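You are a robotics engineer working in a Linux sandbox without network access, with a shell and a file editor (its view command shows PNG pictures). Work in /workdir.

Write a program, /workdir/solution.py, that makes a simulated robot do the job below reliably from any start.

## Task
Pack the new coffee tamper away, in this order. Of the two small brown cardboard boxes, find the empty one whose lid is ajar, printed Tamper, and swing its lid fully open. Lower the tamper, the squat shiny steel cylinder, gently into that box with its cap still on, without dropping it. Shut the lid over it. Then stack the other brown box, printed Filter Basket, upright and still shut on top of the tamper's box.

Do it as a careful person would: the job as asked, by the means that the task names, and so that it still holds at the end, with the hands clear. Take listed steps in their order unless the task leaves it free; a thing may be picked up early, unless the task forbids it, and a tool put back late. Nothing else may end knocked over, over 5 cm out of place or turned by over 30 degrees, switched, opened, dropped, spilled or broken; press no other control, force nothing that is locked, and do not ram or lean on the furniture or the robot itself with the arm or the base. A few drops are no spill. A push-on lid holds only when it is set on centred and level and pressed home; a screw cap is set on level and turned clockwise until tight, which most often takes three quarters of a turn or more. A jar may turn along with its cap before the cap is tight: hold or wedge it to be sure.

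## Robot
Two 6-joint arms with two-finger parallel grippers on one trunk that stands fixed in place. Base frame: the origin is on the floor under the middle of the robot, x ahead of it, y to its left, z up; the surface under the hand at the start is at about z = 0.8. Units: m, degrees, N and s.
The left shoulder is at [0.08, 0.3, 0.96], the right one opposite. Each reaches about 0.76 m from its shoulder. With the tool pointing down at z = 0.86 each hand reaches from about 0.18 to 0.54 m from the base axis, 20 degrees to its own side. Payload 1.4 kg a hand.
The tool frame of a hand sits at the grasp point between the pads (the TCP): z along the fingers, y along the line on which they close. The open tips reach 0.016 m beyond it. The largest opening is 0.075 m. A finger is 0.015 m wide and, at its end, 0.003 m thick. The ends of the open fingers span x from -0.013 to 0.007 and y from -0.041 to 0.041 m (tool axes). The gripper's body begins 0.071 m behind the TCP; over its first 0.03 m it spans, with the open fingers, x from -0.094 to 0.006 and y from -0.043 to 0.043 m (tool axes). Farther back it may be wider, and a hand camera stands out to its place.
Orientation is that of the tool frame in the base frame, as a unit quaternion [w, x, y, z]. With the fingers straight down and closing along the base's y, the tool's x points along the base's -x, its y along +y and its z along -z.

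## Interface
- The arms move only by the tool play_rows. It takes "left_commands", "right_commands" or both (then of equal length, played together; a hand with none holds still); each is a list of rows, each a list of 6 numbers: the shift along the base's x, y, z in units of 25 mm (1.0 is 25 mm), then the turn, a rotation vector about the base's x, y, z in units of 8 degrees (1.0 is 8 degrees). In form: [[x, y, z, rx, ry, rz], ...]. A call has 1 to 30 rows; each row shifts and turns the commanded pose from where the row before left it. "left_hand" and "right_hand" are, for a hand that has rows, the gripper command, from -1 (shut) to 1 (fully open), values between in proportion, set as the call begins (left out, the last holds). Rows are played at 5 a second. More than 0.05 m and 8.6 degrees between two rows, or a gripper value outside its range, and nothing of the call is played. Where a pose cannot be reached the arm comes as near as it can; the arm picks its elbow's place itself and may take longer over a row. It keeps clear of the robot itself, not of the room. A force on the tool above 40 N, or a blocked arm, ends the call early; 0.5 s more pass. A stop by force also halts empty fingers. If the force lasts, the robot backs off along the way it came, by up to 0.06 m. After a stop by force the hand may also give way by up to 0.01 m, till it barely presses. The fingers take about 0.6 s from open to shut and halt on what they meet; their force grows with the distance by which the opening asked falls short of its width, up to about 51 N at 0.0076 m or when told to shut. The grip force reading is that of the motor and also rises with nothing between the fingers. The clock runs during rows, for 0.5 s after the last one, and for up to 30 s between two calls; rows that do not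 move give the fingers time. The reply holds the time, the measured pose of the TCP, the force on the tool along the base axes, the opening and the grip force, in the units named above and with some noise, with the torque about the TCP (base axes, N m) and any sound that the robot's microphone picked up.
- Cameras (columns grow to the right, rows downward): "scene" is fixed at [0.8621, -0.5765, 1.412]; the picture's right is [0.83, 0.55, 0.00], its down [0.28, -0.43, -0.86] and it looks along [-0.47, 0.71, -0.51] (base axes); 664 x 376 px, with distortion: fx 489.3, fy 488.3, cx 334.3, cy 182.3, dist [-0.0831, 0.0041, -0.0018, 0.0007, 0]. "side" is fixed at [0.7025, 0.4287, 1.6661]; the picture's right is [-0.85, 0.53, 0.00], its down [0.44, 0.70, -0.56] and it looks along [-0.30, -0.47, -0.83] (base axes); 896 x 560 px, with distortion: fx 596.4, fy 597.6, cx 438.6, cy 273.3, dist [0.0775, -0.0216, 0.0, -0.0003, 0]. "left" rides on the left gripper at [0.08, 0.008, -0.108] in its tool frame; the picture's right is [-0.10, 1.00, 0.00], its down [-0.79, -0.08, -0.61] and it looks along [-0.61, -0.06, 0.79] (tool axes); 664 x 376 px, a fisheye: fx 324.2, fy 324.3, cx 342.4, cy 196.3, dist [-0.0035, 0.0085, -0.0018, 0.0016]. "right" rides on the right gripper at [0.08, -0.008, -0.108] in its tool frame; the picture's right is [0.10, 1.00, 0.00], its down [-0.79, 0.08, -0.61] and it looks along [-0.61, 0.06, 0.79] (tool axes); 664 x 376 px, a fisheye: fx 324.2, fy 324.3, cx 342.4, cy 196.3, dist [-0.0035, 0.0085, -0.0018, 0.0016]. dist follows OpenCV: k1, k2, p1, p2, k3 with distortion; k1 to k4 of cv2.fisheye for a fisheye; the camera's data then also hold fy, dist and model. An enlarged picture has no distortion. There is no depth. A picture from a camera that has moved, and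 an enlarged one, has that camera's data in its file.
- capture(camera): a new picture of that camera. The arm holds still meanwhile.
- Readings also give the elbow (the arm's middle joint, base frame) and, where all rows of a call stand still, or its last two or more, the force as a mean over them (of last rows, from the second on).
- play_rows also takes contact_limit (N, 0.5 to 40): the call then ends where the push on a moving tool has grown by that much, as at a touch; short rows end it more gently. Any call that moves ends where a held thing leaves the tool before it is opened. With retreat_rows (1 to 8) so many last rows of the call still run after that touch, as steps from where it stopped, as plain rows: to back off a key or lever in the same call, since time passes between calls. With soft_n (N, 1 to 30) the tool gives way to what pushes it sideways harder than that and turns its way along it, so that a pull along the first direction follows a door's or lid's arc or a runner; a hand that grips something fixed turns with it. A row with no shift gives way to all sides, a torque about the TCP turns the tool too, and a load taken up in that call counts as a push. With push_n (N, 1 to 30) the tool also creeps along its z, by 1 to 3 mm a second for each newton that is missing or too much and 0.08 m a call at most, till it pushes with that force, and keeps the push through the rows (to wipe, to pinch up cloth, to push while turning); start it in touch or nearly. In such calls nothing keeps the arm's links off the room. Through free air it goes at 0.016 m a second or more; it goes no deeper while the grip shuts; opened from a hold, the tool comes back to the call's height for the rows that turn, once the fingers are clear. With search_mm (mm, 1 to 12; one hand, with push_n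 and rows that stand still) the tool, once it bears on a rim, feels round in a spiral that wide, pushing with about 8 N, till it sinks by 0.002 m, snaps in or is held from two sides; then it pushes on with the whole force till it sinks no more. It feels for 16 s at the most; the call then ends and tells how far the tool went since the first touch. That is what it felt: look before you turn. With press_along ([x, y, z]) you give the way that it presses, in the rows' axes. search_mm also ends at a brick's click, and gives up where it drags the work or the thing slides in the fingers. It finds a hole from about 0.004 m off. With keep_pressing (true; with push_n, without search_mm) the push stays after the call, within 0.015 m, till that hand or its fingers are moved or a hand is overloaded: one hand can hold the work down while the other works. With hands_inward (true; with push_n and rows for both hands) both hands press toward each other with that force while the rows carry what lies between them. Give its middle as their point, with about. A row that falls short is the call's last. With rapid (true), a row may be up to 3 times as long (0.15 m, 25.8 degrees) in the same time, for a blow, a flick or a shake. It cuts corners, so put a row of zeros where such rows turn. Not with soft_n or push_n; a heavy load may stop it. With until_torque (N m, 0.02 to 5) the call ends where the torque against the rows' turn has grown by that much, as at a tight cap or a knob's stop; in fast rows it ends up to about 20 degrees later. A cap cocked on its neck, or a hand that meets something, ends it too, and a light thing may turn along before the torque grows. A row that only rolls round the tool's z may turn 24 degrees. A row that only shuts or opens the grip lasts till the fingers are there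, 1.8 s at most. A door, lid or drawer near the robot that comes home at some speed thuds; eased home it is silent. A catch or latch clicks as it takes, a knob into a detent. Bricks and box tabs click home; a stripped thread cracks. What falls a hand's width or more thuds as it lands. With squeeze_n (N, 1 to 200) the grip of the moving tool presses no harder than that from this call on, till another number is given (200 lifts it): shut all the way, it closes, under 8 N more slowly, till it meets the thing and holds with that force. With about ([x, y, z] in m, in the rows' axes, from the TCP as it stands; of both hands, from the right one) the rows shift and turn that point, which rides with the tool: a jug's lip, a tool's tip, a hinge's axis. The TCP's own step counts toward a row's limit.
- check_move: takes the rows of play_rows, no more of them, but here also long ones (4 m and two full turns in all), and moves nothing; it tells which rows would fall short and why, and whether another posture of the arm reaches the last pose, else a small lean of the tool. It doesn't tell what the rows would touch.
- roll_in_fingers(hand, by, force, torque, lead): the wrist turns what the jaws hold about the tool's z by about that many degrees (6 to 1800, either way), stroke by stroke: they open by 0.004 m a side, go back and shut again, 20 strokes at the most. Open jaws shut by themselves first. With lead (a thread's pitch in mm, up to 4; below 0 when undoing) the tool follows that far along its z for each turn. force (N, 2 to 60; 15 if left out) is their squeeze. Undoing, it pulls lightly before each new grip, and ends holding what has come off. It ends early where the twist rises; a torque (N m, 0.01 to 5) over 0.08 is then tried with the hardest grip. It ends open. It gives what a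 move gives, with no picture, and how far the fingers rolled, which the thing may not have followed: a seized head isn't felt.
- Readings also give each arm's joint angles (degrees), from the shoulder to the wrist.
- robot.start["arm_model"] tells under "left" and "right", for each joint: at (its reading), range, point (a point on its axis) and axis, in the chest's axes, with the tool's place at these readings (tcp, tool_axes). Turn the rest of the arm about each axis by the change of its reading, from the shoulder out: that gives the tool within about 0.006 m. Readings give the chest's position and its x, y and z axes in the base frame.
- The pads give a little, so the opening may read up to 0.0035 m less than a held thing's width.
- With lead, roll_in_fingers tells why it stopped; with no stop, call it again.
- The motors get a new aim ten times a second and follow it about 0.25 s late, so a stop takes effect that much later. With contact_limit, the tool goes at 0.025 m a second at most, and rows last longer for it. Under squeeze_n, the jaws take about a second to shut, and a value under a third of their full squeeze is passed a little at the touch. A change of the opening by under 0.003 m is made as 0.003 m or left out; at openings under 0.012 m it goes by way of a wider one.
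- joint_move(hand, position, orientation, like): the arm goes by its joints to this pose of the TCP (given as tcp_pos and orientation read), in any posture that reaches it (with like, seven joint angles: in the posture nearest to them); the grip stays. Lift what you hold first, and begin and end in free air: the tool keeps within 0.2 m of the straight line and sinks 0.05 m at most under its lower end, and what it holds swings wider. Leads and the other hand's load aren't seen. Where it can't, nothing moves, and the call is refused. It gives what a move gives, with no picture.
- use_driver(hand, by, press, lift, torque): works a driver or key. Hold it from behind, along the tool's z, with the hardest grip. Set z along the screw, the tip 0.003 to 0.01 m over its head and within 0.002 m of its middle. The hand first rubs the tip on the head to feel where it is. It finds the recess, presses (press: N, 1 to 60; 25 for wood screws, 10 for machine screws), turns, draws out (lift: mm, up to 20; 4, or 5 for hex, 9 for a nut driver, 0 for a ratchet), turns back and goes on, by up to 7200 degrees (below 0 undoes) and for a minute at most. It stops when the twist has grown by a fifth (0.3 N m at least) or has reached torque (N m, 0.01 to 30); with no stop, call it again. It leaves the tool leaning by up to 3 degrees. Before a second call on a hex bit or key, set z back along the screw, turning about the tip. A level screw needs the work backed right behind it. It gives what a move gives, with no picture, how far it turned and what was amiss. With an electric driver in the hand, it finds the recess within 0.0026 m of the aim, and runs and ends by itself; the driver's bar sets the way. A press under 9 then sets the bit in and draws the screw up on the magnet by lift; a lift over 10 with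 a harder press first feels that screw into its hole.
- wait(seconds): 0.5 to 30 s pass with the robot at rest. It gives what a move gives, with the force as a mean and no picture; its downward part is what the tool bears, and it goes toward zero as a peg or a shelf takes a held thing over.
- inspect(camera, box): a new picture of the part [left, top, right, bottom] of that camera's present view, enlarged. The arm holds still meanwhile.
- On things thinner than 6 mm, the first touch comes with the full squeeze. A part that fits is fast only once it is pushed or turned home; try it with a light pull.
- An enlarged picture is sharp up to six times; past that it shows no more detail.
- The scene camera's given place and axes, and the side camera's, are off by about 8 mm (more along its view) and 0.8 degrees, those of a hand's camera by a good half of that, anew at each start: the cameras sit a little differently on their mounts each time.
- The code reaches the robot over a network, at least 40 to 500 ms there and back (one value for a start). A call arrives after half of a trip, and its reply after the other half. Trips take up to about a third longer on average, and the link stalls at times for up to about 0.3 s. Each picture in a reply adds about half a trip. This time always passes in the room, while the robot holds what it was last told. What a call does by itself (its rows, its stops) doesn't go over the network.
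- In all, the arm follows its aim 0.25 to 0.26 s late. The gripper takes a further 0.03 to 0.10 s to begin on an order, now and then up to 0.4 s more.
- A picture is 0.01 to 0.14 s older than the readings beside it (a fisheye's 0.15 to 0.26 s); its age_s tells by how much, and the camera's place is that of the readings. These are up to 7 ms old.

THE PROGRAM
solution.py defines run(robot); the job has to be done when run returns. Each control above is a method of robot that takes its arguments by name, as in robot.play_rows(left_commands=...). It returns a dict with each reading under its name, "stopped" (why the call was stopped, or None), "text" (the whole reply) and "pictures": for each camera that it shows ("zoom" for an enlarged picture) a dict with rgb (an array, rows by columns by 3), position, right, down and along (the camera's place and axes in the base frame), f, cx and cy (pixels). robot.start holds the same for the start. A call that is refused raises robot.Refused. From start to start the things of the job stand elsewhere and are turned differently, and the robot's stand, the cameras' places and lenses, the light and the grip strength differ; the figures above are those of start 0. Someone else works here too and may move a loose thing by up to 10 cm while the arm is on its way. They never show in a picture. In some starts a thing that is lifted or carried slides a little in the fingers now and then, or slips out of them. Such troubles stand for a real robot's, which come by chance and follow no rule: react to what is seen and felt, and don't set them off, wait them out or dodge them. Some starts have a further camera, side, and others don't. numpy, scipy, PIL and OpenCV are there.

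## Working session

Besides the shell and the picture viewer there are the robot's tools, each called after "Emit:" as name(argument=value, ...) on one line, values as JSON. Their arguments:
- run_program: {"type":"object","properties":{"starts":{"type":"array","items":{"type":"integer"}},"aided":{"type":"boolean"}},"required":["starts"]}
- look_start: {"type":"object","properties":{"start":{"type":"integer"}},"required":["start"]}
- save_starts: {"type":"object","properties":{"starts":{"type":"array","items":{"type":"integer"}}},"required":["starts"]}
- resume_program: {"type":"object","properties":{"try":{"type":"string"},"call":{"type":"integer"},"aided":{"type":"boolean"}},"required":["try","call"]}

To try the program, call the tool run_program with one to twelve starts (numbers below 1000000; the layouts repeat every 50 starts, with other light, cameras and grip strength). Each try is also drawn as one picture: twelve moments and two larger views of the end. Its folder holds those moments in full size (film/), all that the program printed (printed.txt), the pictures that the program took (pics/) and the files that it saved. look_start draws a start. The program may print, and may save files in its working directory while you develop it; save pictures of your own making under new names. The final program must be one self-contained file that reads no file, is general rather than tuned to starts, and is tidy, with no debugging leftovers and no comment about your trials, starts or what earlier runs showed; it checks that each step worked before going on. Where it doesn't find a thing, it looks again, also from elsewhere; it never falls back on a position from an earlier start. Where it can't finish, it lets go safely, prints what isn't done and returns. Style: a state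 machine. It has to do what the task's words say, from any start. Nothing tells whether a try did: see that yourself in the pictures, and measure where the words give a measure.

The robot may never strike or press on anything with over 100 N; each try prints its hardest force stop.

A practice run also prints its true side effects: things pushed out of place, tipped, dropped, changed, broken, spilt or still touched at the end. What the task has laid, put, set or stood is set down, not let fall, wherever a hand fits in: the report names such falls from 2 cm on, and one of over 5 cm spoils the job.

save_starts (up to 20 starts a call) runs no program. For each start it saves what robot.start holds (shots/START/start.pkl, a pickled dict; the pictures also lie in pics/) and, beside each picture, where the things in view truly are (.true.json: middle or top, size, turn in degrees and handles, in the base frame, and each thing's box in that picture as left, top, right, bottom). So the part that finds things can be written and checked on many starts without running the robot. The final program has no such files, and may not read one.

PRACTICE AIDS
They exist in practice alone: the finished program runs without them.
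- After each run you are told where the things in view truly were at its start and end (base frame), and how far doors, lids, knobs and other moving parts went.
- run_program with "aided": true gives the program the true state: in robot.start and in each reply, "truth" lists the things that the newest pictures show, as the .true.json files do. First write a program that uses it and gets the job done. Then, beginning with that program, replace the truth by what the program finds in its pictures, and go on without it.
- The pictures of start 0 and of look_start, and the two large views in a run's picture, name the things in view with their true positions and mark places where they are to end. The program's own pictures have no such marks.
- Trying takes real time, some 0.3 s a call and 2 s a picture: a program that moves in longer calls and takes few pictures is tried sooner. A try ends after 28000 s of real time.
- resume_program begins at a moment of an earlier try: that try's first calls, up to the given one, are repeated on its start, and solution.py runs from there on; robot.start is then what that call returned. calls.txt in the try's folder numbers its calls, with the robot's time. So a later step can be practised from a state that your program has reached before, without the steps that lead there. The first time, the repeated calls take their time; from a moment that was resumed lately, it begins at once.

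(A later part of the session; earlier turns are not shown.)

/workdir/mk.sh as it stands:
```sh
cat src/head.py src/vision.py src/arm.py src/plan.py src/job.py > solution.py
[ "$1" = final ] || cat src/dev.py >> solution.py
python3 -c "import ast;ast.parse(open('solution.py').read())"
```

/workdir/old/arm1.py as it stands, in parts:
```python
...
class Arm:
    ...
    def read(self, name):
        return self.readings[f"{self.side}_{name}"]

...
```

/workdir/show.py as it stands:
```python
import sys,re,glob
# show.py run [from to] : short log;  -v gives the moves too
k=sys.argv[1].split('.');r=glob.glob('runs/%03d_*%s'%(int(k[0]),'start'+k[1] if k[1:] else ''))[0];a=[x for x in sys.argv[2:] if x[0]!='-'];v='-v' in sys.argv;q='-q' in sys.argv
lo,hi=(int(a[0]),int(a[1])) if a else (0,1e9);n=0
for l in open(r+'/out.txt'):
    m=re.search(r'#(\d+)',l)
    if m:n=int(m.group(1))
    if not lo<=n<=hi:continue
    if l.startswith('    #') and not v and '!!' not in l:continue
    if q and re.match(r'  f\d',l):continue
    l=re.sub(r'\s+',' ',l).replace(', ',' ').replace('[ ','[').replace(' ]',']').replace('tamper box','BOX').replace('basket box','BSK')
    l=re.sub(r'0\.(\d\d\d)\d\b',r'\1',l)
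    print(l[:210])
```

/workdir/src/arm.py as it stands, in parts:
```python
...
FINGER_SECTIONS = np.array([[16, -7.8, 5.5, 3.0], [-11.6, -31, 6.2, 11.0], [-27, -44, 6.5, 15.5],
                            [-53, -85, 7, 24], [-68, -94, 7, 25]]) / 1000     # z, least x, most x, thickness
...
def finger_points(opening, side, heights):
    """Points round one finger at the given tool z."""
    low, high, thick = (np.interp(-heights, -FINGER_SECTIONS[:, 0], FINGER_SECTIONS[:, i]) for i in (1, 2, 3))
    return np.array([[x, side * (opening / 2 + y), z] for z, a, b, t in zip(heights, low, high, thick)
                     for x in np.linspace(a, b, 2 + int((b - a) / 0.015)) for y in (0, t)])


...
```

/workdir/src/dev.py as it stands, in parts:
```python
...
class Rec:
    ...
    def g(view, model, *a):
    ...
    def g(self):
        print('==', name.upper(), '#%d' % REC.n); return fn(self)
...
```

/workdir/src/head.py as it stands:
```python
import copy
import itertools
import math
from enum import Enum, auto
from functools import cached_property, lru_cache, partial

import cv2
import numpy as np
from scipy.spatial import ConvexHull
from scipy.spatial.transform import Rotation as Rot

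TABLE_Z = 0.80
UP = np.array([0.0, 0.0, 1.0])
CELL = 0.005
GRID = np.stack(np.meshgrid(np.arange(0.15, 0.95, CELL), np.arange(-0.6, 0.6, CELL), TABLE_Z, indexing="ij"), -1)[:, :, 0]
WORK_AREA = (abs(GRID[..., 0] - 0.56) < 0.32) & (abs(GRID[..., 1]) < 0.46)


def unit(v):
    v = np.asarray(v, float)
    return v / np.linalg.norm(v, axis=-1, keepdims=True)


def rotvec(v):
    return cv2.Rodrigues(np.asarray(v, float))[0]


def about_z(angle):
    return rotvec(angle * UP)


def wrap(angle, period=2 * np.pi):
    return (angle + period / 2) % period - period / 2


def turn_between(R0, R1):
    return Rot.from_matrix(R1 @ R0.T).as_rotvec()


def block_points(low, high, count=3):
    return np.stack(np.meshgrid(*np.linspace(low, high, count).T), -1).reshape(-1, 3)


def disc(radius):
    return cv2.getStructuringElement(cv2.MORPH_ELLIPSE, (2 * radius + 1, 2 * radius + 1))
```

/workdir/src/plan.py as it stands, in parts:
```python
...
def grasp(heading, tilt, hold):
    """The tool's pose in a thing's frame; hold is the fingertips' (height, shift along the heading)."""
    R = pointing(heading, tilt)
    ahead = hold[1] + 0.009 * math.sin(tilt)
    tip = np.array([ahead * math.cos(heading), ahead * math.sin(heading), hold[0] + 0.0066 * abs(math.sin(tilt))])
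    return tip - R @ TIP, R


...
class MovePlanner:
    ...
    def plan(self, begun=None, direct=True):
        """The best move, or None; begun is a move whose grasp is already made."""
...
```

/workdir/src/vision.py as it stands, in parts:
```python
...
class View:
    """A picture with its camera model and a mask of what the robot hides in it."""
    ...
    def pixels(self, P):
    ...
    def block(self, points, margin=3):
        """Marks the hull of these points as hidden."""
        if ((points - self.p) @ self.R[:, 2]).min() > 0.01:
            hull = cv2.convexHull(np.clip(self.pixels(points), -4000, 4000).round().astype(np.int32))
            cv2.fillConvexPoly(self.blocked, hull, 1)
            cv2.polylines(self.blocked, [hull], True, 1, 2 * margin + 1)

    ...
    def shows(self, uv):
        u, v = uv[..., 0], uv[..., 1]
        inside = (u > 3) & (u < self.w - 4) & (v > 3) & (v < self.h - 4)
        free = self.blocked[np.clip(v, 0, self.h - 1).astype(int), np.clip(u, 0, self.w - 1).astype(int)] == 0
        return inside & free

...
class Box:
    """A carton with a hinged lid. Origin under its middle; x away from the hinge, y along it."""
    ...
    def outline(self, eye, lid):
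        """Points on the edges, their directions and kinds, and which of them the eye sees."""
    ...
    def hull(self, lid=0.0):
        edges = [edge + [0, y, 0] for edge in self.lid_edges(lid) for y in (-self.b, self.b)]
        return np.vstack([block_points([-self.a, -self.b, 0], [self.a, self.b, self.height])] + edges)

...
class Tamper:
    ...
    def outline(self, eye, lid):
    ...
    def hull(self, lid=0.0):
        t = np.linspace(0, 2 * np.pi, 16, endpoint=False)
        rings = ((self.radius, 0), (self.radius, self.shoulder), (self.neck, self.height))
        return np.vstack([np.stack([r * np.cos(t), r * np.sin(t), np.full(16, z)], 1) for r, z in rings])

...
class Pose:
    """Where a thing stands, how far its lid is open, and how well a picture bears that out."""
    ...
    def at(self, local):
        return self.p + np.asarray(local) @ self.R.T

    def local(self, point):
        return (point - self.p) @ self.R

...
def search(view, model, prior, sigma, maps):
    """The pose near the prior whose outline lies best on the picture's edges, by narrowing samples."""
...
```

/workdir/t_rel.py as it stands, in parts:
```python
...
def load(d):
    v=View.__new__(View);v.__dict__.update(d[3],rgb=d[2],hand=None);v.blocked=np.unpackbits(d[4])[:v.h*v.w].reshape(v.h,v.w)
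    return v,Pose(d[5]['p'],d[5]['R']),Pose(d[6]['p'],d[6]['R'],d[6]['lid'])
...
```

View /workdir/v/m.png

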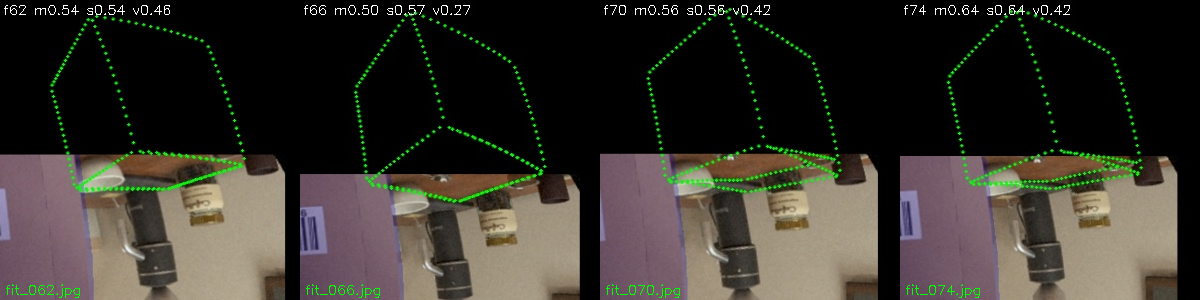

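```bash
cd /workdir; python3 show.py 20.10 128 142 -v | cut -c1-170; echo; python3 show.py 20.11 176 229 -v | cut -c1-170 | grep -v ' rec '
```

```text
 f42 #128 fit BOX [467.4 -150.9 810.1] yaw 134.7 tilt [-4.9 2.4] lid -0.6 m0.68 s0.68 l0.54 v1.00 ERR [4.6 5.3 3.1] y1.7 l-0.6 
== PICK #128 
 plan ('right' 55 (0.034 0.002 0.0) 0 'cost 0.3' None 'turn' 270) 
 #129 t212 r n14 [486 106 902] lag [0.3 2.4 -0.3] F [-3.5 -4.5 -0.2] op 075 0.1 | B[450 -150 834]/0 L-0.0 [561 152 832]/0 
 f43 #130 fit BSK [567.6 160.2 819.5] yaw 27.3 tilt [-4.6 0.6] lid 0.0 m0.82 s0.82 l0.50 v1.00 ERR [-0.3 9.1 13.9] y-1.7 l0.0 
 plan ('left' 49 (0.034 0.002 0.0) 0 'cost 0.5' None 'turn' 180) 
 #131 t219 r n22 [267 -318 993] lag [1.2 -3. -3.3] F [0.4 1.3 0.7] op 075 0.0 | B[450 -150 834]/0 L-0.0 [561 152 832]/0 
 #132 t222 l n16 [497 0.128 928] lag [0.7 0.9 2.1] F [-3.5 2.4 -0.3] op 075 0.0 | B[450 -150 834]/0 L-0.0 [561 152 832]/0 
 f44 #133 fit BSK [567.5 132.8 816.9] yaw 30.5 tilt [-4.9 4.5] lid 0.0 m0.88 s0.88 l0.50 v0.97 ERR [-3.1 -10.3 12.] y1.5 l0.0 
 plan ('left' 49 (0.034 0.002 0.0) 270 'cost 0.2' None 'turn' -90) 
 #134 t228 l n21 [522 0.204 926] lag [-0.3 -1.7 1.8] F [1.5 0.2 -0.7] op 075 0.0 | B[450 -150 834]/0 L-0.0 [561 152 832]/0 
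 f45 #135 fit BSK [568. 150.1 814.7] yaw 30.6 tilt [-3.3 1.4] lid 0.0 m0.83 s0.83 l0.50 v1.00 ERR [0.5 0.8 11.] y1.6 l0.0 
 #136 t232 l n12 [558 155 897] lag [0.7 0.4 -0.9] F [-5.4 0.9 0.3] op 075 0.1 | B[450 -150 834]/0 L-0.0 [561 152 832]/0 
 f46 #137 fit BSK [564. 142.4 813.3] yaw 30.2 tilt [-2.9 2.2] lid 0.0 m0.89 s0.89 l0.50 v0.81 ERR [-1.4 -6.4 12.7] y1.2 l0.0 
 #138 t233 l n2 [557 148 899] lag [-0.2 0.3 -0.8] F [-1.9 0.9 0.6] op 075 0.1 | B[450 -150 834]/0 L-0.0 [561 152 832]/0 
 f47 #139 fit BSK [563.8 142. 813.4] yaw 30.3 tilt [-3. 2.3] lid 0.0 m0.88 s0.88 l0.50 v0.79 ERR [-1.7 -6.6 13.] y1.3 l0.0 
 #140 t235 l n8 [0.574 0.14 894] lag [-16.7 8.9 -32.8] F [-1.9 0.9 7.5] op 075 0.0 | B[450 -150 834]/0 L-0.0 [561 152 832]/0 
 #141 t237 l n7 [573 139 895] lag [0.4 0.5 -0.6] F [-5.6 2.6 -0.8] op 075 0.1 | B[450 -150 834]/0 L-0.0 [561 152 832]/0 
PICK: something is in the way of the left hand 
== RECOVER #141 
 #142 t239 l n7 [573 139 0.897] lag [-0.3 0. -1.9] F [-1.6 0.5 -0.2] op 075 0.0 | B[450 -150 834]/0 L-0.0 [561 152 832]/0 

 #176 t322 l n3 [680 263 861] lag [0.3 1.9 -0.] F [-3.9 0.7 0.0] op 000 0.0 | B[554 -153 834]/0 L-0.0 [764 246 832]/0 
 #177 t323 l n3 [681 265 861] lag [-0.5 -0.4 -0.3] F [-1.9 0.5 1.1] op 000 0.1 | B[554 -153 834]/0 L-0.0 [764 246 832]/0 
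 f57 #178 fit BSK [767.3 245.1 790.3] yaw 43.5 tilt [2.4 0.2] lid 0.0 m0.78 s0.78 l0.50 v0.84 ERR [6.3 -0.7 -6.] y0.5 l0.0 
 #179 t326 l n9 [708 264 829] lag [0. -1.1 -0.1] F [-7.4 0.3 1.8] op 000 0.1 | B[554 -153 834]/0 L-0.0 [764 246 832]/0 
 f58 #180 fit BSK [769.8 247.1 790.9] yaw 44.5 tilt [2.6 1.] lid 0.0 m0.79 s0.79 l0.50 v0.71 ERR [7.5 1.7 -6.6] y1.5 l0.0 
 #181 t332 l n21 [737 221 829] lag [0.6 -0.2 -1.1] F [-5.1 1.4 1.3] op 000 0.0 | B[554 -153 834]/0 L-0.0 [787 226 832]/0 
 #182 t334 l n10 [707 263 822] lag [0.9 0.9 6.2] F [8.6 -1.4 -1.4] op 000 0.0 | B[554 -153 834]/0 L-0.0 [787 226 832]/0 
 #183 t337 l n10 [643 269 899] lag [-2.2 1.1 -3.2] F [5.4 -1.2 -0.1] op 000 0.2 | B[554 -153 834]/0 L-0.0 [787 226 832]/0 
 f59 #184 fit BSK [789.1 229.1 787.9] yaw 66.0 tilt [1.9 0.3] lid 0.0 m0.76 s0.76 l0.50 v1.00 ERR [5.8 3.6 -7.4] y1.0 l0.0 
== PICK #184 
 plan ('left' 67 (0.046 -0.016 1.0) 270 'cost 6.7' None 'turn' 0) 
 #185 t342 l n14 [696 273 898] lag [1.8 -1.5 -3.8] F [1.6 -0.1 1.8] op 000 0.1 | B[554 -153 834]/0 L-0.0 [787 226 832]/0 
 #186 t344 l n4 [695 273 896] lag [2.1 -1.4 -2.1] F [-1.5 -0.4 1.0] op 075 0.2 | B[554 -153 834]/0 L-0.0 [787 226 832]/0 
 f60 #187 fit BSK [789.7 222.9 788.5] yaw 62.2 tilt [3. 0.6] lid 0.0 m0.88 s0.88 l0.50 v0.77 ERR [8.3 -2. -7.] y-2.8 l0.0 
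 #188 t348 l n15 [764 0.235 848] lag [10.2 -0.3 27.3] F [8.7 0.1 -1.9] op 075 0.1 | B[554 -153 834]/0 L-0.0 [787 226 832]/0 
 #189 t350 l n7 [764 234 852] lag [0.4 0.1 -4.5] F [-7.7 0.6 -0.3] op 075 0.0 | B[554 -153 834]/0 L-0.0 [785 222 832]/0 
PICK: something is in the way of the left hand 
== RECOVER #189 
 #190 t352 l n7 [765 0.234 0.858] lag [-1.1 0.9 -5.3] F [-1.5 0.0 0.4] op 075 0.1 | B[554 -153 834]/0 L-0.0 [785 222 832]/0 
 #191 t354 l n4 [765 233 0.858] lag [-1.1 1. -5.3] F [-1.9 1.5 1.4] op 075 0.1 | B[554 -153 834]/0 L-0.0 [785 222 832]/0 
 #192 t356 l n9 [0.726 256 878] lag [-0.1 -0.5 10.6] F [6.4 -0.1 -1.2] op 075 0.1 | B[554 -153 834]/0 L-0.0 [785 222 832]/0 
 #193 t362 l n26 [268 321 997] lag [0.1 -0.2 -7.3] F [1.8 -0.3 1.7] op 075 0.0 | B[554 -153 834]/0 L-0.0 [785 222 832]/0 
== SURVEY #193 
== PICK #197 
 plan ('left' 67 (0.046 -0.016 1.0) 270 'cost 5.8' None 'turn' 0) 
 #198 t370 l n24 [693 256 899] lag [0.4 1.2 -1.] F [0.3 -0.4 2.1] op 075 0.0 | B[554 -153 834]/0 L-0.0 [785 222 832]/0 
 f63 #199 fit BSK [787.6 216.7 788.8] yaw 66.5 tilt [2.4 1.1] lid 0.0 m0.71 s0.71 l0.50 v0.82 ERR [7.2 -3.2 -7.9] y-0.5 l0.0 
 #200 t374 l n14 [773 229 878] lag [-2. -1.6 -3.7] F [1.0 0.1 1.0] op 075 0.1 | B[554 -153 834]/0 L-0.0 [785 222 832]/0 
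 #201 t376 l n3 [770 227 874] lag [0.9 1. 0.9] F [-3.6 -0.2 0.3] op 075 0.0 | B[554 -153 834]/0 L-0.0 [785 222 832]/0 
 f64 #202 fit BSK [790.8 216.3 793.4] yaw 66.2 tilt [3.5 0.1] lid -0.0 m0.95 s0.95 l0.50 v0.71 ERR [10.7 -5.5 -5.3] y-0.8 l-0.0 
 #203 t378 l n6 [773 227 847] lag [1. -2.1 4.7] F [4.5 0.4 1.2] op 075 0.1 | B[554 -153 834]/0 L-0.0 [785 222 832]/0 
 #204 t379 l n3 [774 0.226 848] lag [0. 0. 2.6] F [8.1 -0.2 -2.4] op 075 0.1 | B[554 -153 834]/0 L-0.0 [785 222 832]/0 
 #205 t381 l n3 [774 225 848] lag [0.4 0.1 3.1] F [1.8 -0.5 -2.0] op 075 0.1 | B[554 -153 834]/0 L-0.0 [785 222 832]/0 
 #206 t382 l n3 [774 225 855] lag [-0.4 0.2 -4.] F [-8.7 1.6 -1.0] op 075 0.0 | B[554 -153 834]/0 L-0.0 [785 222 832]/0 
 #207 t383 l n3 [776 225 859] lag [-1.8 0.2 -6.7] F [-4.7 0.5 0.7] op 075 0.0 | B[554 -153 834]/0 L-0.0 [785 222 832]/0 
 #208 t385 l n3 [775 225 0.852] lag [-0.2 -0.3 1.2] F [-0.9 0.7 1.2] op 075 0.1 | B[554 -153 834]/0 L-0.0 [785 222 832]/0 
 f65 #209 fit BSK [793.6 218. 793.9] yaw 69.9 tilt [0.9 1.5] lid 0.0 m0.70 s0.70 l0.50 v0.80 ERR [9.4 -2.4 -6.] y2.9 l0.0 
 #210 t386 l n2 [776 0.227 868] lag [-3.7 0.4 -17.5] F [0.0 0.2 1.4] op 075 0.0 | B[554 -153 834]/0 L-0.0 [784 220 832]/0 
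 #211 t388 l n7 [775 225 862] lag [1.4 1.2 6.4] F [-14.4 0.9 0.1] op 075 0.1 | B[554 -153 834]/0 L-0.0 [784 220 832]/0 
PICK: something is in the way of the left hand 
== RECOVER #211 
 #212 t391 l n7 [775 225 863] lag [0.2 0.5 -0.9] F [3.0 1.0 0.4] op 075 0.0 | B[554 -153 834]/0 L-0.0 [784 220 832]/0 
 #213 t392 l n4 [0.775 225 863] lag [0.3 0.7 -0.8] F [3.7 0.9 0.2] op 075 0.0 | B[554 -153 834]/0 L-0.0 [784 220 832]/0 
 #214 t395 l n9 [730 240 882] lag [2. 1.1 10.7] F [7.9 0.0 -1.3] op 075 0.1 | B[554 -153 834]/0 L-0.0 [782 219 832]/0 
 #215 t401 l n26 [270 321 997] lag [-1.8 -0.2 -7.2] F [2.2 -0.5 1.3] op 075 0.1 | B[554 -153 834]/0 L-0.0 [782 219 832]/0 
== SURVEY #215 
== PICK #219 
 plan ('left' 65 (0.046 -0.016 1.0) 270 'cost 4.8' None 'turn' 0) 
 #220 t408 l n24 [690 249 899] lag [0.5 -0.9 1.] F [-2.5 0.7 1.0] op 075 0.1 | B[554 -153 834]/0 L-0.0 [782 219 832]/0 
 f68 #221 fit BSK [784.9 215.9 789.1] yaw 71.0 tilt [2.3 0.5] lid 0.0 m0.74 s0.74 l0.50 v0.86 ERR [7.3 -2.1 -7.3] y1.0 l-0.5 
 #222 t412 l n14 [768 223 0.877] lag [-0.3 0.5 -1.4] F [-10.7 0.5 1.4] op 075 0.0 | B[554 -153 834]/0 L-0.0 [782 219 832]/0 
 f69 #223 fit BSK [787.6 214.7 793.2] yaw 71.5 tilt [3.4 0.2] lid 0.0 m0.93 s0.93 l0.50 v0.71 ERR [10.5 -3.9 -5.6] y1.5 l-0.5 
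 #224 t415 l n7 [771 222 854] lag [-0.4 -0.3 -2.1] F [5.6 -0.2 0.6] op 075 0.1 | B[554 -153 834]/0 L-0.0 [782 219 832]/0 
 #225 t416 l n3 [771 222 850] lag [-0.2 -0.1 1.8] F [-2.5 0.3 0.5] op 075 0.1 | B[554 -153 834]/0 L-0.0 [782 219 832]/0 
 f70 #226 fit BSK [787.6 215.9 793.7] yaw 72.8 tilt [2.8 0.7] lid 0.0 m0.78 s0.78 l0.50 v0.79 ERR [8.4 -2.4 -5.5] y2.8 l-0.5 
 #227 t418 l n2 [767 0.224 852] lag [1.2 -0.6 0.2] F [-6.3 0.6 0.2] op 075 0.1 | B[554 -153 834]/0 L-0.0 [782 219 832]/0 
 f71 #228 fit BSK [798.1 214.1 791.1] yaw 71.3 tilt [1.8 1.1] lid 0.0 m0.49 s0.49 l0.50 v0.83 ERR [17.9 -3.8 -8.1] y1.3 l-0.5 
PICK: the BSK isn't where it was last seen 
== RECOVER #228 
 #229 t421 l n7 [766 224 851] lag [0.8 -0.7 0.7] F [-3.2 -0.3 -0.9] op 075 0.0 | B[554 -153 834]/0 L-0.0 [782 219 832]/0 
```

```bash
cd /workdir; cat > t_j.py <<'E'
import sys,glob,pickle,numpy as np
k=sys.argv[1].split('.');r=glob.glob('runs/%03d_*start%s'%(int(k[0]),k[1]))[0]
log,start=pickle.load(open(r+'/log.pkl','rb'))
np.set_printoptions(suppress=True,linewidth=200)
for i in range(int(sys.argv[2])-1,int(sys.argv[3])):
    name,kw,st,_=log[i]
    if name!='play_rows':continue
    h='left' if 'left_commands' in kw else 'right'
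    rows=np.array(kw[h+'_commands'])
    print(i+1,'t%.1f'%st['t'],len(rows),(rows[:,:3].sum(0)*25).round(1),(rows[:,3:].sum(0)*8).round(1),np.array(st[h+'_tcp_pos'])*1000,st[h+'_joint angles'])
E
python3 t_j.py 20.11 184 212; python3 t_j.py 20.8 206 211
```

```text
185 t341.7 14 [ 54.3   2.4 -14.5] [ -3.7 -16.3 -19.4] [696.1 273.4 898.2] [-3.1, 47.6, 0.0, 80.4, -12.7, 65.5, -11.7]
186 t343.6 4 [0. 0. 0.] [0. 0. 0.] [695.8 273.3 896.5] [-3.1, 47.7, 0.0, 80.3, -12.7, 65.2, -11.8]
188 t347.9 15 [ 73.  -43.  -20.1] [-1.5  3.5 -3.9] [764.9 235.  848.2] [0.0, 82.1, 0.0, 19.8, 19.6, 64.3, -10.8]
189 t350.1 7 [ -2.3   1.  -15.9] [ 0.  -1.1  0. ] [764.5 234.9 852.7] [0.0, 74.7, 0.0, 36.1, 7.5, 64.2, -10.6]
190 t352.2 7 [-1.8 -0.3  2.8] [0.  0.5 0. ] [765.6 234.  858. ] [0.1, 74.8, 0.0, 34.8, 8.5, 64.3, -10.6]
191 t353.8 4 [0. 0. 0.] [0. 0. 0.] [765.6 233.9 858. ] [0.1, 74.8, 0.0, 34.8, 8.5, 64.3, -10.6]
192 t356.3 9 [-38.3  25.9  32.6] [ 0.4 -0.7  0.1] [726.  256.2 878.7] [-2.2, 58.9, 0.0, 60.8, -0.2, 62.3, -12.0]
193 t362.3 26 [-460.    64.   106.2] [ 9.4 39.9 31.1] [268.8 321.1 997.3] [-5.5, -28.1, 0.0, 122.7, 59.5, 90.4, 0.3]
198 t370.1 24 [ 425.8  -67.2 -105.7] [ -6.1 -41.1 -26.9] [693.2 256.1 899.5] [-0.8, 46.4, 0.0, 81.9, -13.1, 69.2, -9.8]
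200 t374.2 14 [ 78.5 -27.9 -23.5] [-1.8  2.2 -0.9] [773.2 229.5 878.2] [1.4, 73.9, 0.0, 33.2, 8.8, 69.4, -7.7]
201 t375.6 3 [-2.  -2.1 -3.3] [-0.3  0.6 -0.7] [770.7 227.2 874.2] [1.4, 74.0, 0.0, 33.2, 9.5, 68.8, -7.6]
203 t377.9 6 [  4.6   0.2 -21.3] [2.  0.3 0.2] [773.8 227.8 847.4] [1.6, 80.7, 0.0, 24.4, 13.5, 69.5, -8.8]
204 t379.3 3 [ 3.6 -2.1 18.1] [-0.4 -1.7  0.1] [774.3 226.  848.6] [1.8, 79.9, 0.0, 26.1, 12.2, 69.8, -8.8]
205 t380.6 3 [ 0.2 -0.   2.4] [-0.  -0.2 -0. ] [774.2 225.9 848.4] [1.8, 79.9, 0.0, 26.1, 12.2, 69.8, -8.8]
206 t382.0 3 [ 0.2 -0.   2.5] [-0.  -0.2 -0. ] [774.7 225.7 855.5] [1.9, 77.6, 0.0, 29.9, 9.5, 69.9, -8.8]
207 t383.3 3 [ -2.6   0.1 -16.6] [ 0.   1.4 -0. ] [776.1 225.5 859.4] [1.9, 77.8, 0.0, 29.0, 9.9, 69.9, -8.8]
208 t384.6 3 [-1.1  0.  -6.7] [ 0.   0.6 -0. ] [775.4 225.8 852. ] [1.9, 79.0, 0.0, 27.7, 10.7, 69.9, -8.7]
210 t386.3 2 [-1.3  1.4 10.6] [-1.5 -2.7  3.6] [776.7 227.  868.9] [2.2, 71.5, 0.0, 42.9, -2.4, 72.5, -5.8]
211 t388.4 7 [ 2.2 -0.3  6.6] [0.  1.1 0. ] [775.3 225.8 862.5] [2.4, 74.1, 0.0, 36.5, 4.6, 73.0, -5.8]
212 t390.6 7 [ 0.  -1.3  4.5] [-0.  -1.1  0. ] [775.1 225.3 863.4] [2.4, 73.7, 0.0, 37.6, 3.6, 73.0, -5.7]
206 t378.2 10 [ -89.1 -131.2  -10.2] [  0.   -0.  -14.7] [ 443.1 -176.8  954.7] [46.0, 38.6, 0.0, 78.9, 2.1, 67.3, -11.4]
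208 t382.4 12 [78.5 29.5  9.8] [ 3.6  4.3 -8.4] [ 520.9 -151.5  959.1] [36.6, 66.4, 0.0, 21.8, 43.6, 52.6, -22.8]
210 t384.7 7 [ 4.4 -2.4 -3.5] [-0.6 -1.  -0.3] [ 524.7 -154.2  959.9] [36.6, 66.1, 0.0, 22.9, 41.3, 52.4, -23.4]
211 t387.1 7 [-3.3  0.3 13.6] [-0.3 -0.4  0. ] [ 521.2 -152.8  958.2] [36.7, 68.1, 0.0, 18.6, 45.2, 52.4, -23.3]
```

```bash
cd /workdir; cat > t_sl.py <<'E'
import sys,re,glob,numpy as np
for run in sys.argv[2:]:
  for r in sorted(glob.glob('runs/%03d_*'%int(run)),key=lambda r:int(r.split('start')[1])):
    L=open(r+'/out.txt').read().split('\n');plan=''
    for i,l in enumerate(L):
        if l.startswith('  plan (') and 'cost' in l:plan=re.sub(r"[',]",'',l[8:]).split(')')[0]
        if l.startswith('== '+sys.argv[1]):
            f=[x for x in L[i+1:i+9] if x.startswith('  f')][:2]
            if len(f)<2:continue
            e=[re.search(r'ERR \[(.*?)\]',x) for x in f]
            if not all(e):print(r[5:],plan,'no truth');continue
            e=[np.array(x.group(1).split(),float) for x in e]
            print(r[5:].replace('_start','.'),plan,'|',re.search(r'm\d.*v\d\.\d+',f[1]).group(0),'rel',(e[1]-e[0]).round(0))
E
python3 t_sl.py STACK 17 18 19 20; python3 t_sl.py LOWER_IN 20; cat t_rel2.py
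```

```text
017.1 right 46 (0.034 0.002 0.0 | m0.76 s0.76 v0.63 rel [-2. -0.  2.]
017.2 left 55 (0.034 0.002 0.0 | m0.81 s0.81 v0.30 rel [-2.  2.  3.]
018.0 left 55 (0.034 0.002 0.0 | m0.68 s0.68 l0.64 v0.66 rel [ 0.  0. -3.]
018.1 right 52 (0.034 0.002 0.0 | m0.78 s0.78 l0.73 v0.66 rel [-2.  1. -1.]
018.2 left 55 (0.034 0.002 0.0 | m0.69 s0.79 l0.88 v0.26 rel [-3.  5.  4.]
019.4 left 43 (0.034 0.002 0.0 | m0.68 s0.68 l0.56 v0.68 rel [ 0. -1.  3.]
019.5 left 61 (0.046 0.002 0.3 | m0.81 s0.81 l0.84 v0.50 rel [ 3. -8.  7.]
019.5 left 61 (0.046 0.002 0.3 | m0.86 s0.86 l0.86 v0.48 rel [ 3. -8.  7.]
019.5 left 61 (0.046 0.002 0.3 | m0.83 s0.83 l0.85 v0.46 rel [ 3. -8.  6.]
019.5 left 61 (0.046 0.002 0.3 | m0.85 s0.85 l0.86 v0.49 rel [ 2. -8.  6.]
019.5 left 61 (0.046 0.002 0.3 | m0.84 s0.84 l0.83 v0.49 rel [ 2. -8.  6.]
019.6 left 46 (0.034 0.002 0.0 | m0.70 s0.70 l0.58 v0.60 rel [-3. -0.  3.]
019.6 right -18 (0.034 0.002 0.0 | m0.75 s0.75 l0.43 v0.72 rel [3. 1. 3.]
019.7 left 55 (0.034 0.002 0.0 | m0.83 s0.83 l0.85 v0.54 rel [-1. -0. -1.]
019.13 left 69 (0.05 -0.021 4.0 | m0.85 s0.85 l0.85 v0.59 rel [ 1. -2.  1.]
019.45 left 69 (0.05 -0.021 4.0 | m0.80 s0.80 l0.89 v0.64 rel [-3. -3.  4.]
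020.3 left 55 (0.034 0.002 0.0 | m0.70 s0.70 l0.61 v0.61 rel [-2. -3. -0.]
020.5 left 58 (0.046 0.002 0.3 | m0.83 s0.83 l0.87 v0.56 rel [ 2.  0. -0.]
020.6 left 46 (0.034 0.002 0.0 | m0.74 s0.74 l0.68 v0.64 rel [ 0. -2.  0.]
020.8 left 61 (0.046 0.002 0.3 | m0.54 s0.54 l0.53 v0.46 rel [ 26. -19.  47.]
020.8 left 61 (0.046 0.002 0.3 | m0.50 s0.57 l0.56 v0.27 rel [-2. -6. 16.]
020.8 left 61 (0.046 0.002 0.3 | m0.56 s0.56 l0.73 v0.42 rel [ 20. -20.  29.]
020.8 left 61 (0.046 0.002 0.3 | m0.64 s0.64 l0.77 v0.42 rel [ 11. -15.  34.]
020.9 right 40 (0.034 0.002 0.0 | m0.89 s0.89 l0.78 v0.36 rel [-2.  0.  1.]
020.10 left 49 (0.034 0.002 0.0 | m0.74 s0.74 l0.71 v0.66 rel [ 1. -0.  2.]
020.11 left 65 (0.046 -0.016 1.0 | m0.54 s0.90 l0.82 v0.18 rel [-2. -1. -3.]
020.12 right 52 (0.034 0.002 0.0 | m0.93 s0.93 l0.84 v0.41 rel [-1. -3.  1.]
020.45 left 71 (0.05 -0.021 4.0 | m0.81 s0.81 l0.83 v0.69 rel [-1.  2. -3.]
020.3 right 18 (0.054 -0.003 0.3 | m0.75 s0.75 l0.78 v0.94 rel [-0. -2.  2.]
020.3 right 18 (0.054 -0.003 0.3 | m0.71 s0.71 l0.70 v0.88 rel [ 0. -3. -3.]
020.5 right 18 (0.054 -0.003 0.3 | m0.73 s0.73 l0.90 v0.91 rel [-0.  4.  5.]
020.6 left 18 (0.054 -0.003 0.3 | m0.80 s0.80 l0.70 v0.95 rel [ 2. -2.  0.]
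020.8 right 24 (0.054 -0.003 0.3 | m0.78 s0.78 l0.82 v0.73 rel [ -2.  -3. -21.]
020.8 right 24 (0.054 -0.003 0.3 | m0.73 s0.73 l0.68 v0.80 rel [-2. -3.  2.]
020.9 right 18 (0.054 -0.003 0.3 | m0.76 s0.76 l0.86 v0.59 rel [-1. -5. -1.]
020.10 right 18 (0.054 -0.003 0.3 | m0.72 s0.72 l0.57 v0.91 rel [-2.  1.  0.]
020.11 right 30 (0.054 -0.003 0.3 | m0.78 s0.78 l0.82 v0.77 rel [0. 0. 2.]
020.11 right 30 (0.054 -0.003 0.3 | m0.77 s0.77 l0.82 v0.77 rel [1. 0. 3.]
020.12 right 18 (0.054 -0.003 0.3 | m0.86 s0.86 l0.84 v0.88 rel [-4.  0.  1.]
020.13 right 18 (0.054 -0.003 0.3 | m0.38 s0.65 l0.24 v0.87 rel [-5. -4. -2.]
020.13 right 18 (0.054 -0.003 0.3 | m0.94 s0.94 l0.93 v0.96 rel [-4. -7. -2.]
020.45 right 18 (0.054 -0.003 0.3 | m0.74 s0.74 l0.85 v0.83 rel [-1. -2. -2.]
from t_rel import *
last=None
for d in D:
    v,t,b=load(d);e=rel(t,b,d[7])
    if d[0]!=last:print('\n'+d[0],end=' ');last=d[0]
    print('%d:%s'%(d[1],e.round().astype(int).tolist()),end=' ')
```

```bash
cd /workdir; sh mk.sh; cat fitlib.py | head -30; cat > t_vis.py <<'E'
import pickle,numpy as np
exec(open('src/head.py').read()+open('src/vision.py').read()+open('src/arm.py').read()+open('src/plan.py').read())
st=pickle.load(open('shots/8/start.pkl','rb'))
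pic=st['pictures']['left'];p0=np.array(st['left_tcp_pos']);R0=Rot.from_quat(np.roll(st['left_orientation'],-1)).as_matrix()
m=Box(0.066,0.068,0.068);b=Box(0.068,0.068,0.064,shut=True)
for tilt in (30,49,61,70):
  t=np.radians(tilt);g=grasp(0,t,(0.046,0.002))
  v=View(pic)
  tool=lambda P:p0+((P-g[0])@g[1])@R0.T
  v.block(tool(b.hull()))
  for side in (1,-1):
    for top,bottom in zip(FINGER_SECTIONS[:,0],FINGER_SECTIONS[1:,0]):v.block(p0+finger_points(0.068,side,np.linspace(top,bottom,3))@R0.T)
  eye=g[0]+g[1]@((v.p-p0)@R0)
  print('tilt',tilt)
  for h in (0.097,0.112):
   for fw in (-0.04,0,0.04,0.08):
    o=[]
    for y in (-0.16,-0.12,-0.08,0.08,0.12,0.16):
        box=Pose([-fw,-y,-h]);P,T,k,vis=m.outline(box.local(eye),0)
        o.append(v.shows(v.pixels(tool(box.at(P[vis])))).mean())
    print('  h',h,'fw',fw,np.round(o,2))
E
python3 t_vis.py
```

```text
import pickle,glob,sys,os,json
for f in('head','vision','arm'):exec(open(f'src/{f}.py').read())
MODELS={'tamper':Tamper(),'tamper box':Box(.066,.068,.068),'basket box':Box(.068,.068,.064,True)}
def fits(pattern):
    for r in sorted(glob.glob(pattern)):
        if not os.path.exists(r+'/fits.pkl'):continue
        log,st=pickle.load(open(r+'/log.pkl','rb'));F=pickle.load(open(r+'/fits.pkl','rb'))
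        files=sorted(glob.glob(r+'/pics/*.png'))
        meta={}
        for f in files:
            j=json.load(open(f[:-4]+'.json'));meta.setdefault(tuple(np.round(j['position'],4))+(round(j['f'],1),),[]).append(f)
        for i,f in enumerate(F):
            name,k,s,pics=log[f['n']-1]
            if not pics:continue
            c,pic=list(pics.items())[-1] if name!='play_rows' else (None,None)
            if pic is None:continue
            fs=meta.get(tuple(np.round(pic['position'],4))+(round(pic['f'],1),))
            if not fs:continue
            fn=min(fs,key=lambda x:abs(int(os.path.basename(x)[:3])-f['n']))
            v=View(dict(pic,rgb=cv2.imread(fn)[:,:,::-1].copy()));v.p,v.R=f['cam']
            if v.blocked.shape!=f['shape']:continue
            v.blocked=np.unpackbits(f['blocked'])[:np.prod(f['shape'])].reshape(f['shape'])
            p=Pose(f['p'],f['R'],f['lid']);p.merit=f['merit']
            yield r[5:],i,f,c,v,p
tilt 30
  h 0.097 fw -0.04 [0.89 0.87 0.49 0.57 0.91 1.  ]
  h 0.097 fw 0 [0.7  0.62 0.41 0.51 0.82 0.91]
  h 0.097 fw 0.04 [0.38 0.34 0.32 0.44 0.57 0.72]
  h 0.097 fw 0.08 [0.01 0.   0.   0.15 0.28 0.38]
  h 0.112 fw -0.04 [0.83 0.81 0.47 0.52 0.91 1.  ]
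  h 0.112 fw 0 [0.57 0.53 0.36 0.5  0.77 0.84]
  h 0.112 fw 0.04 [0.3  0.26 0.24 0.37 0.48 0.63]
  h 0.112 fw 0.08 [0.   0.   0.   0.04 0.2  0.34]
tilt 49
  h 0.097 fw -0.04 [0.7  0.68 0.42 0.43 0.8  0.88]
  h 0.097 fw 0 [0.5  0.44 0.31 0.46 0.69 0.76]
  h 0.097 fw 0.04 [0.24 0.19 0.06 0.35 0.5  0.52]
  h 0.097 fw 0.08 [0.   0.   0.   0.09 0.21 0.25]
  h 0.112 fw -0.04 [0.64 0.56 0.32 0.44 0.74 0.8 ]
  h 0.112 fw 0 [0.36 0.3  0.24 0.38 0.59 0.7 ]
  h 0.112 fw 0.04 [0.04 0.   0.   0.2  0.37 0.42]
  h 0.112 fw 0.08 [0.   0.   0.   0.   0.12 0.18]
tilt 61
  h 0.097 fw -0.04 [0.64 0.6  0.37 0.47 0.72 0.78]
  h 0.097 fw 0 [0.38 0.36 0.29 0.54 0.66 0.65]
  h 0.097 fw 0.04 [0.15 0.06 0.   0.35 0.41 0.41]
  h 0.097 fw 0.08 [0.   0.   0.   0.14 0.18 0.16]
  h 0.112 fw -0.04 [0.44 0.37 0.29 0.48 0.66 0.72]
  h 0.112 fw 0 [0.22 0.06 0.   0.37 0.52 0.62]
  h 0.112 fw 0.04 [0.   0.   0.   0.14 0.28 0.35]
  h 0.112 fw 0.08 [0.   0.   0.   0.   0.09 0.11]
tilt 70
  h 0.097 fw -0.04 [0.6  0.49 0.42 0.64 0.69 0.74]
  h 0.097 fw 0 [0.3  0.31 0.15 0.52 0.65 0.57]
  h 0.097 fw 0.04 [0.09 0.05 0.   0.31 0.43 0.34]
  h 0.097 fw 0.08 [0.   0.   0.   0.13 0.2  0.06]
  h 0.112 fw -0.04 [0.28 0.08 0.   0.44 0.63 0.68]
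  h 0.112 fw 0 [0.03 0.   0.   0.3  0.49 0.53]
  h 0.112 fw 0.04 [0.   0.   0.   0.17 0.23 0.31]
  h 0.112 fw 0.08 [0.   0.   0.   0.03 0.07 0.04]
```

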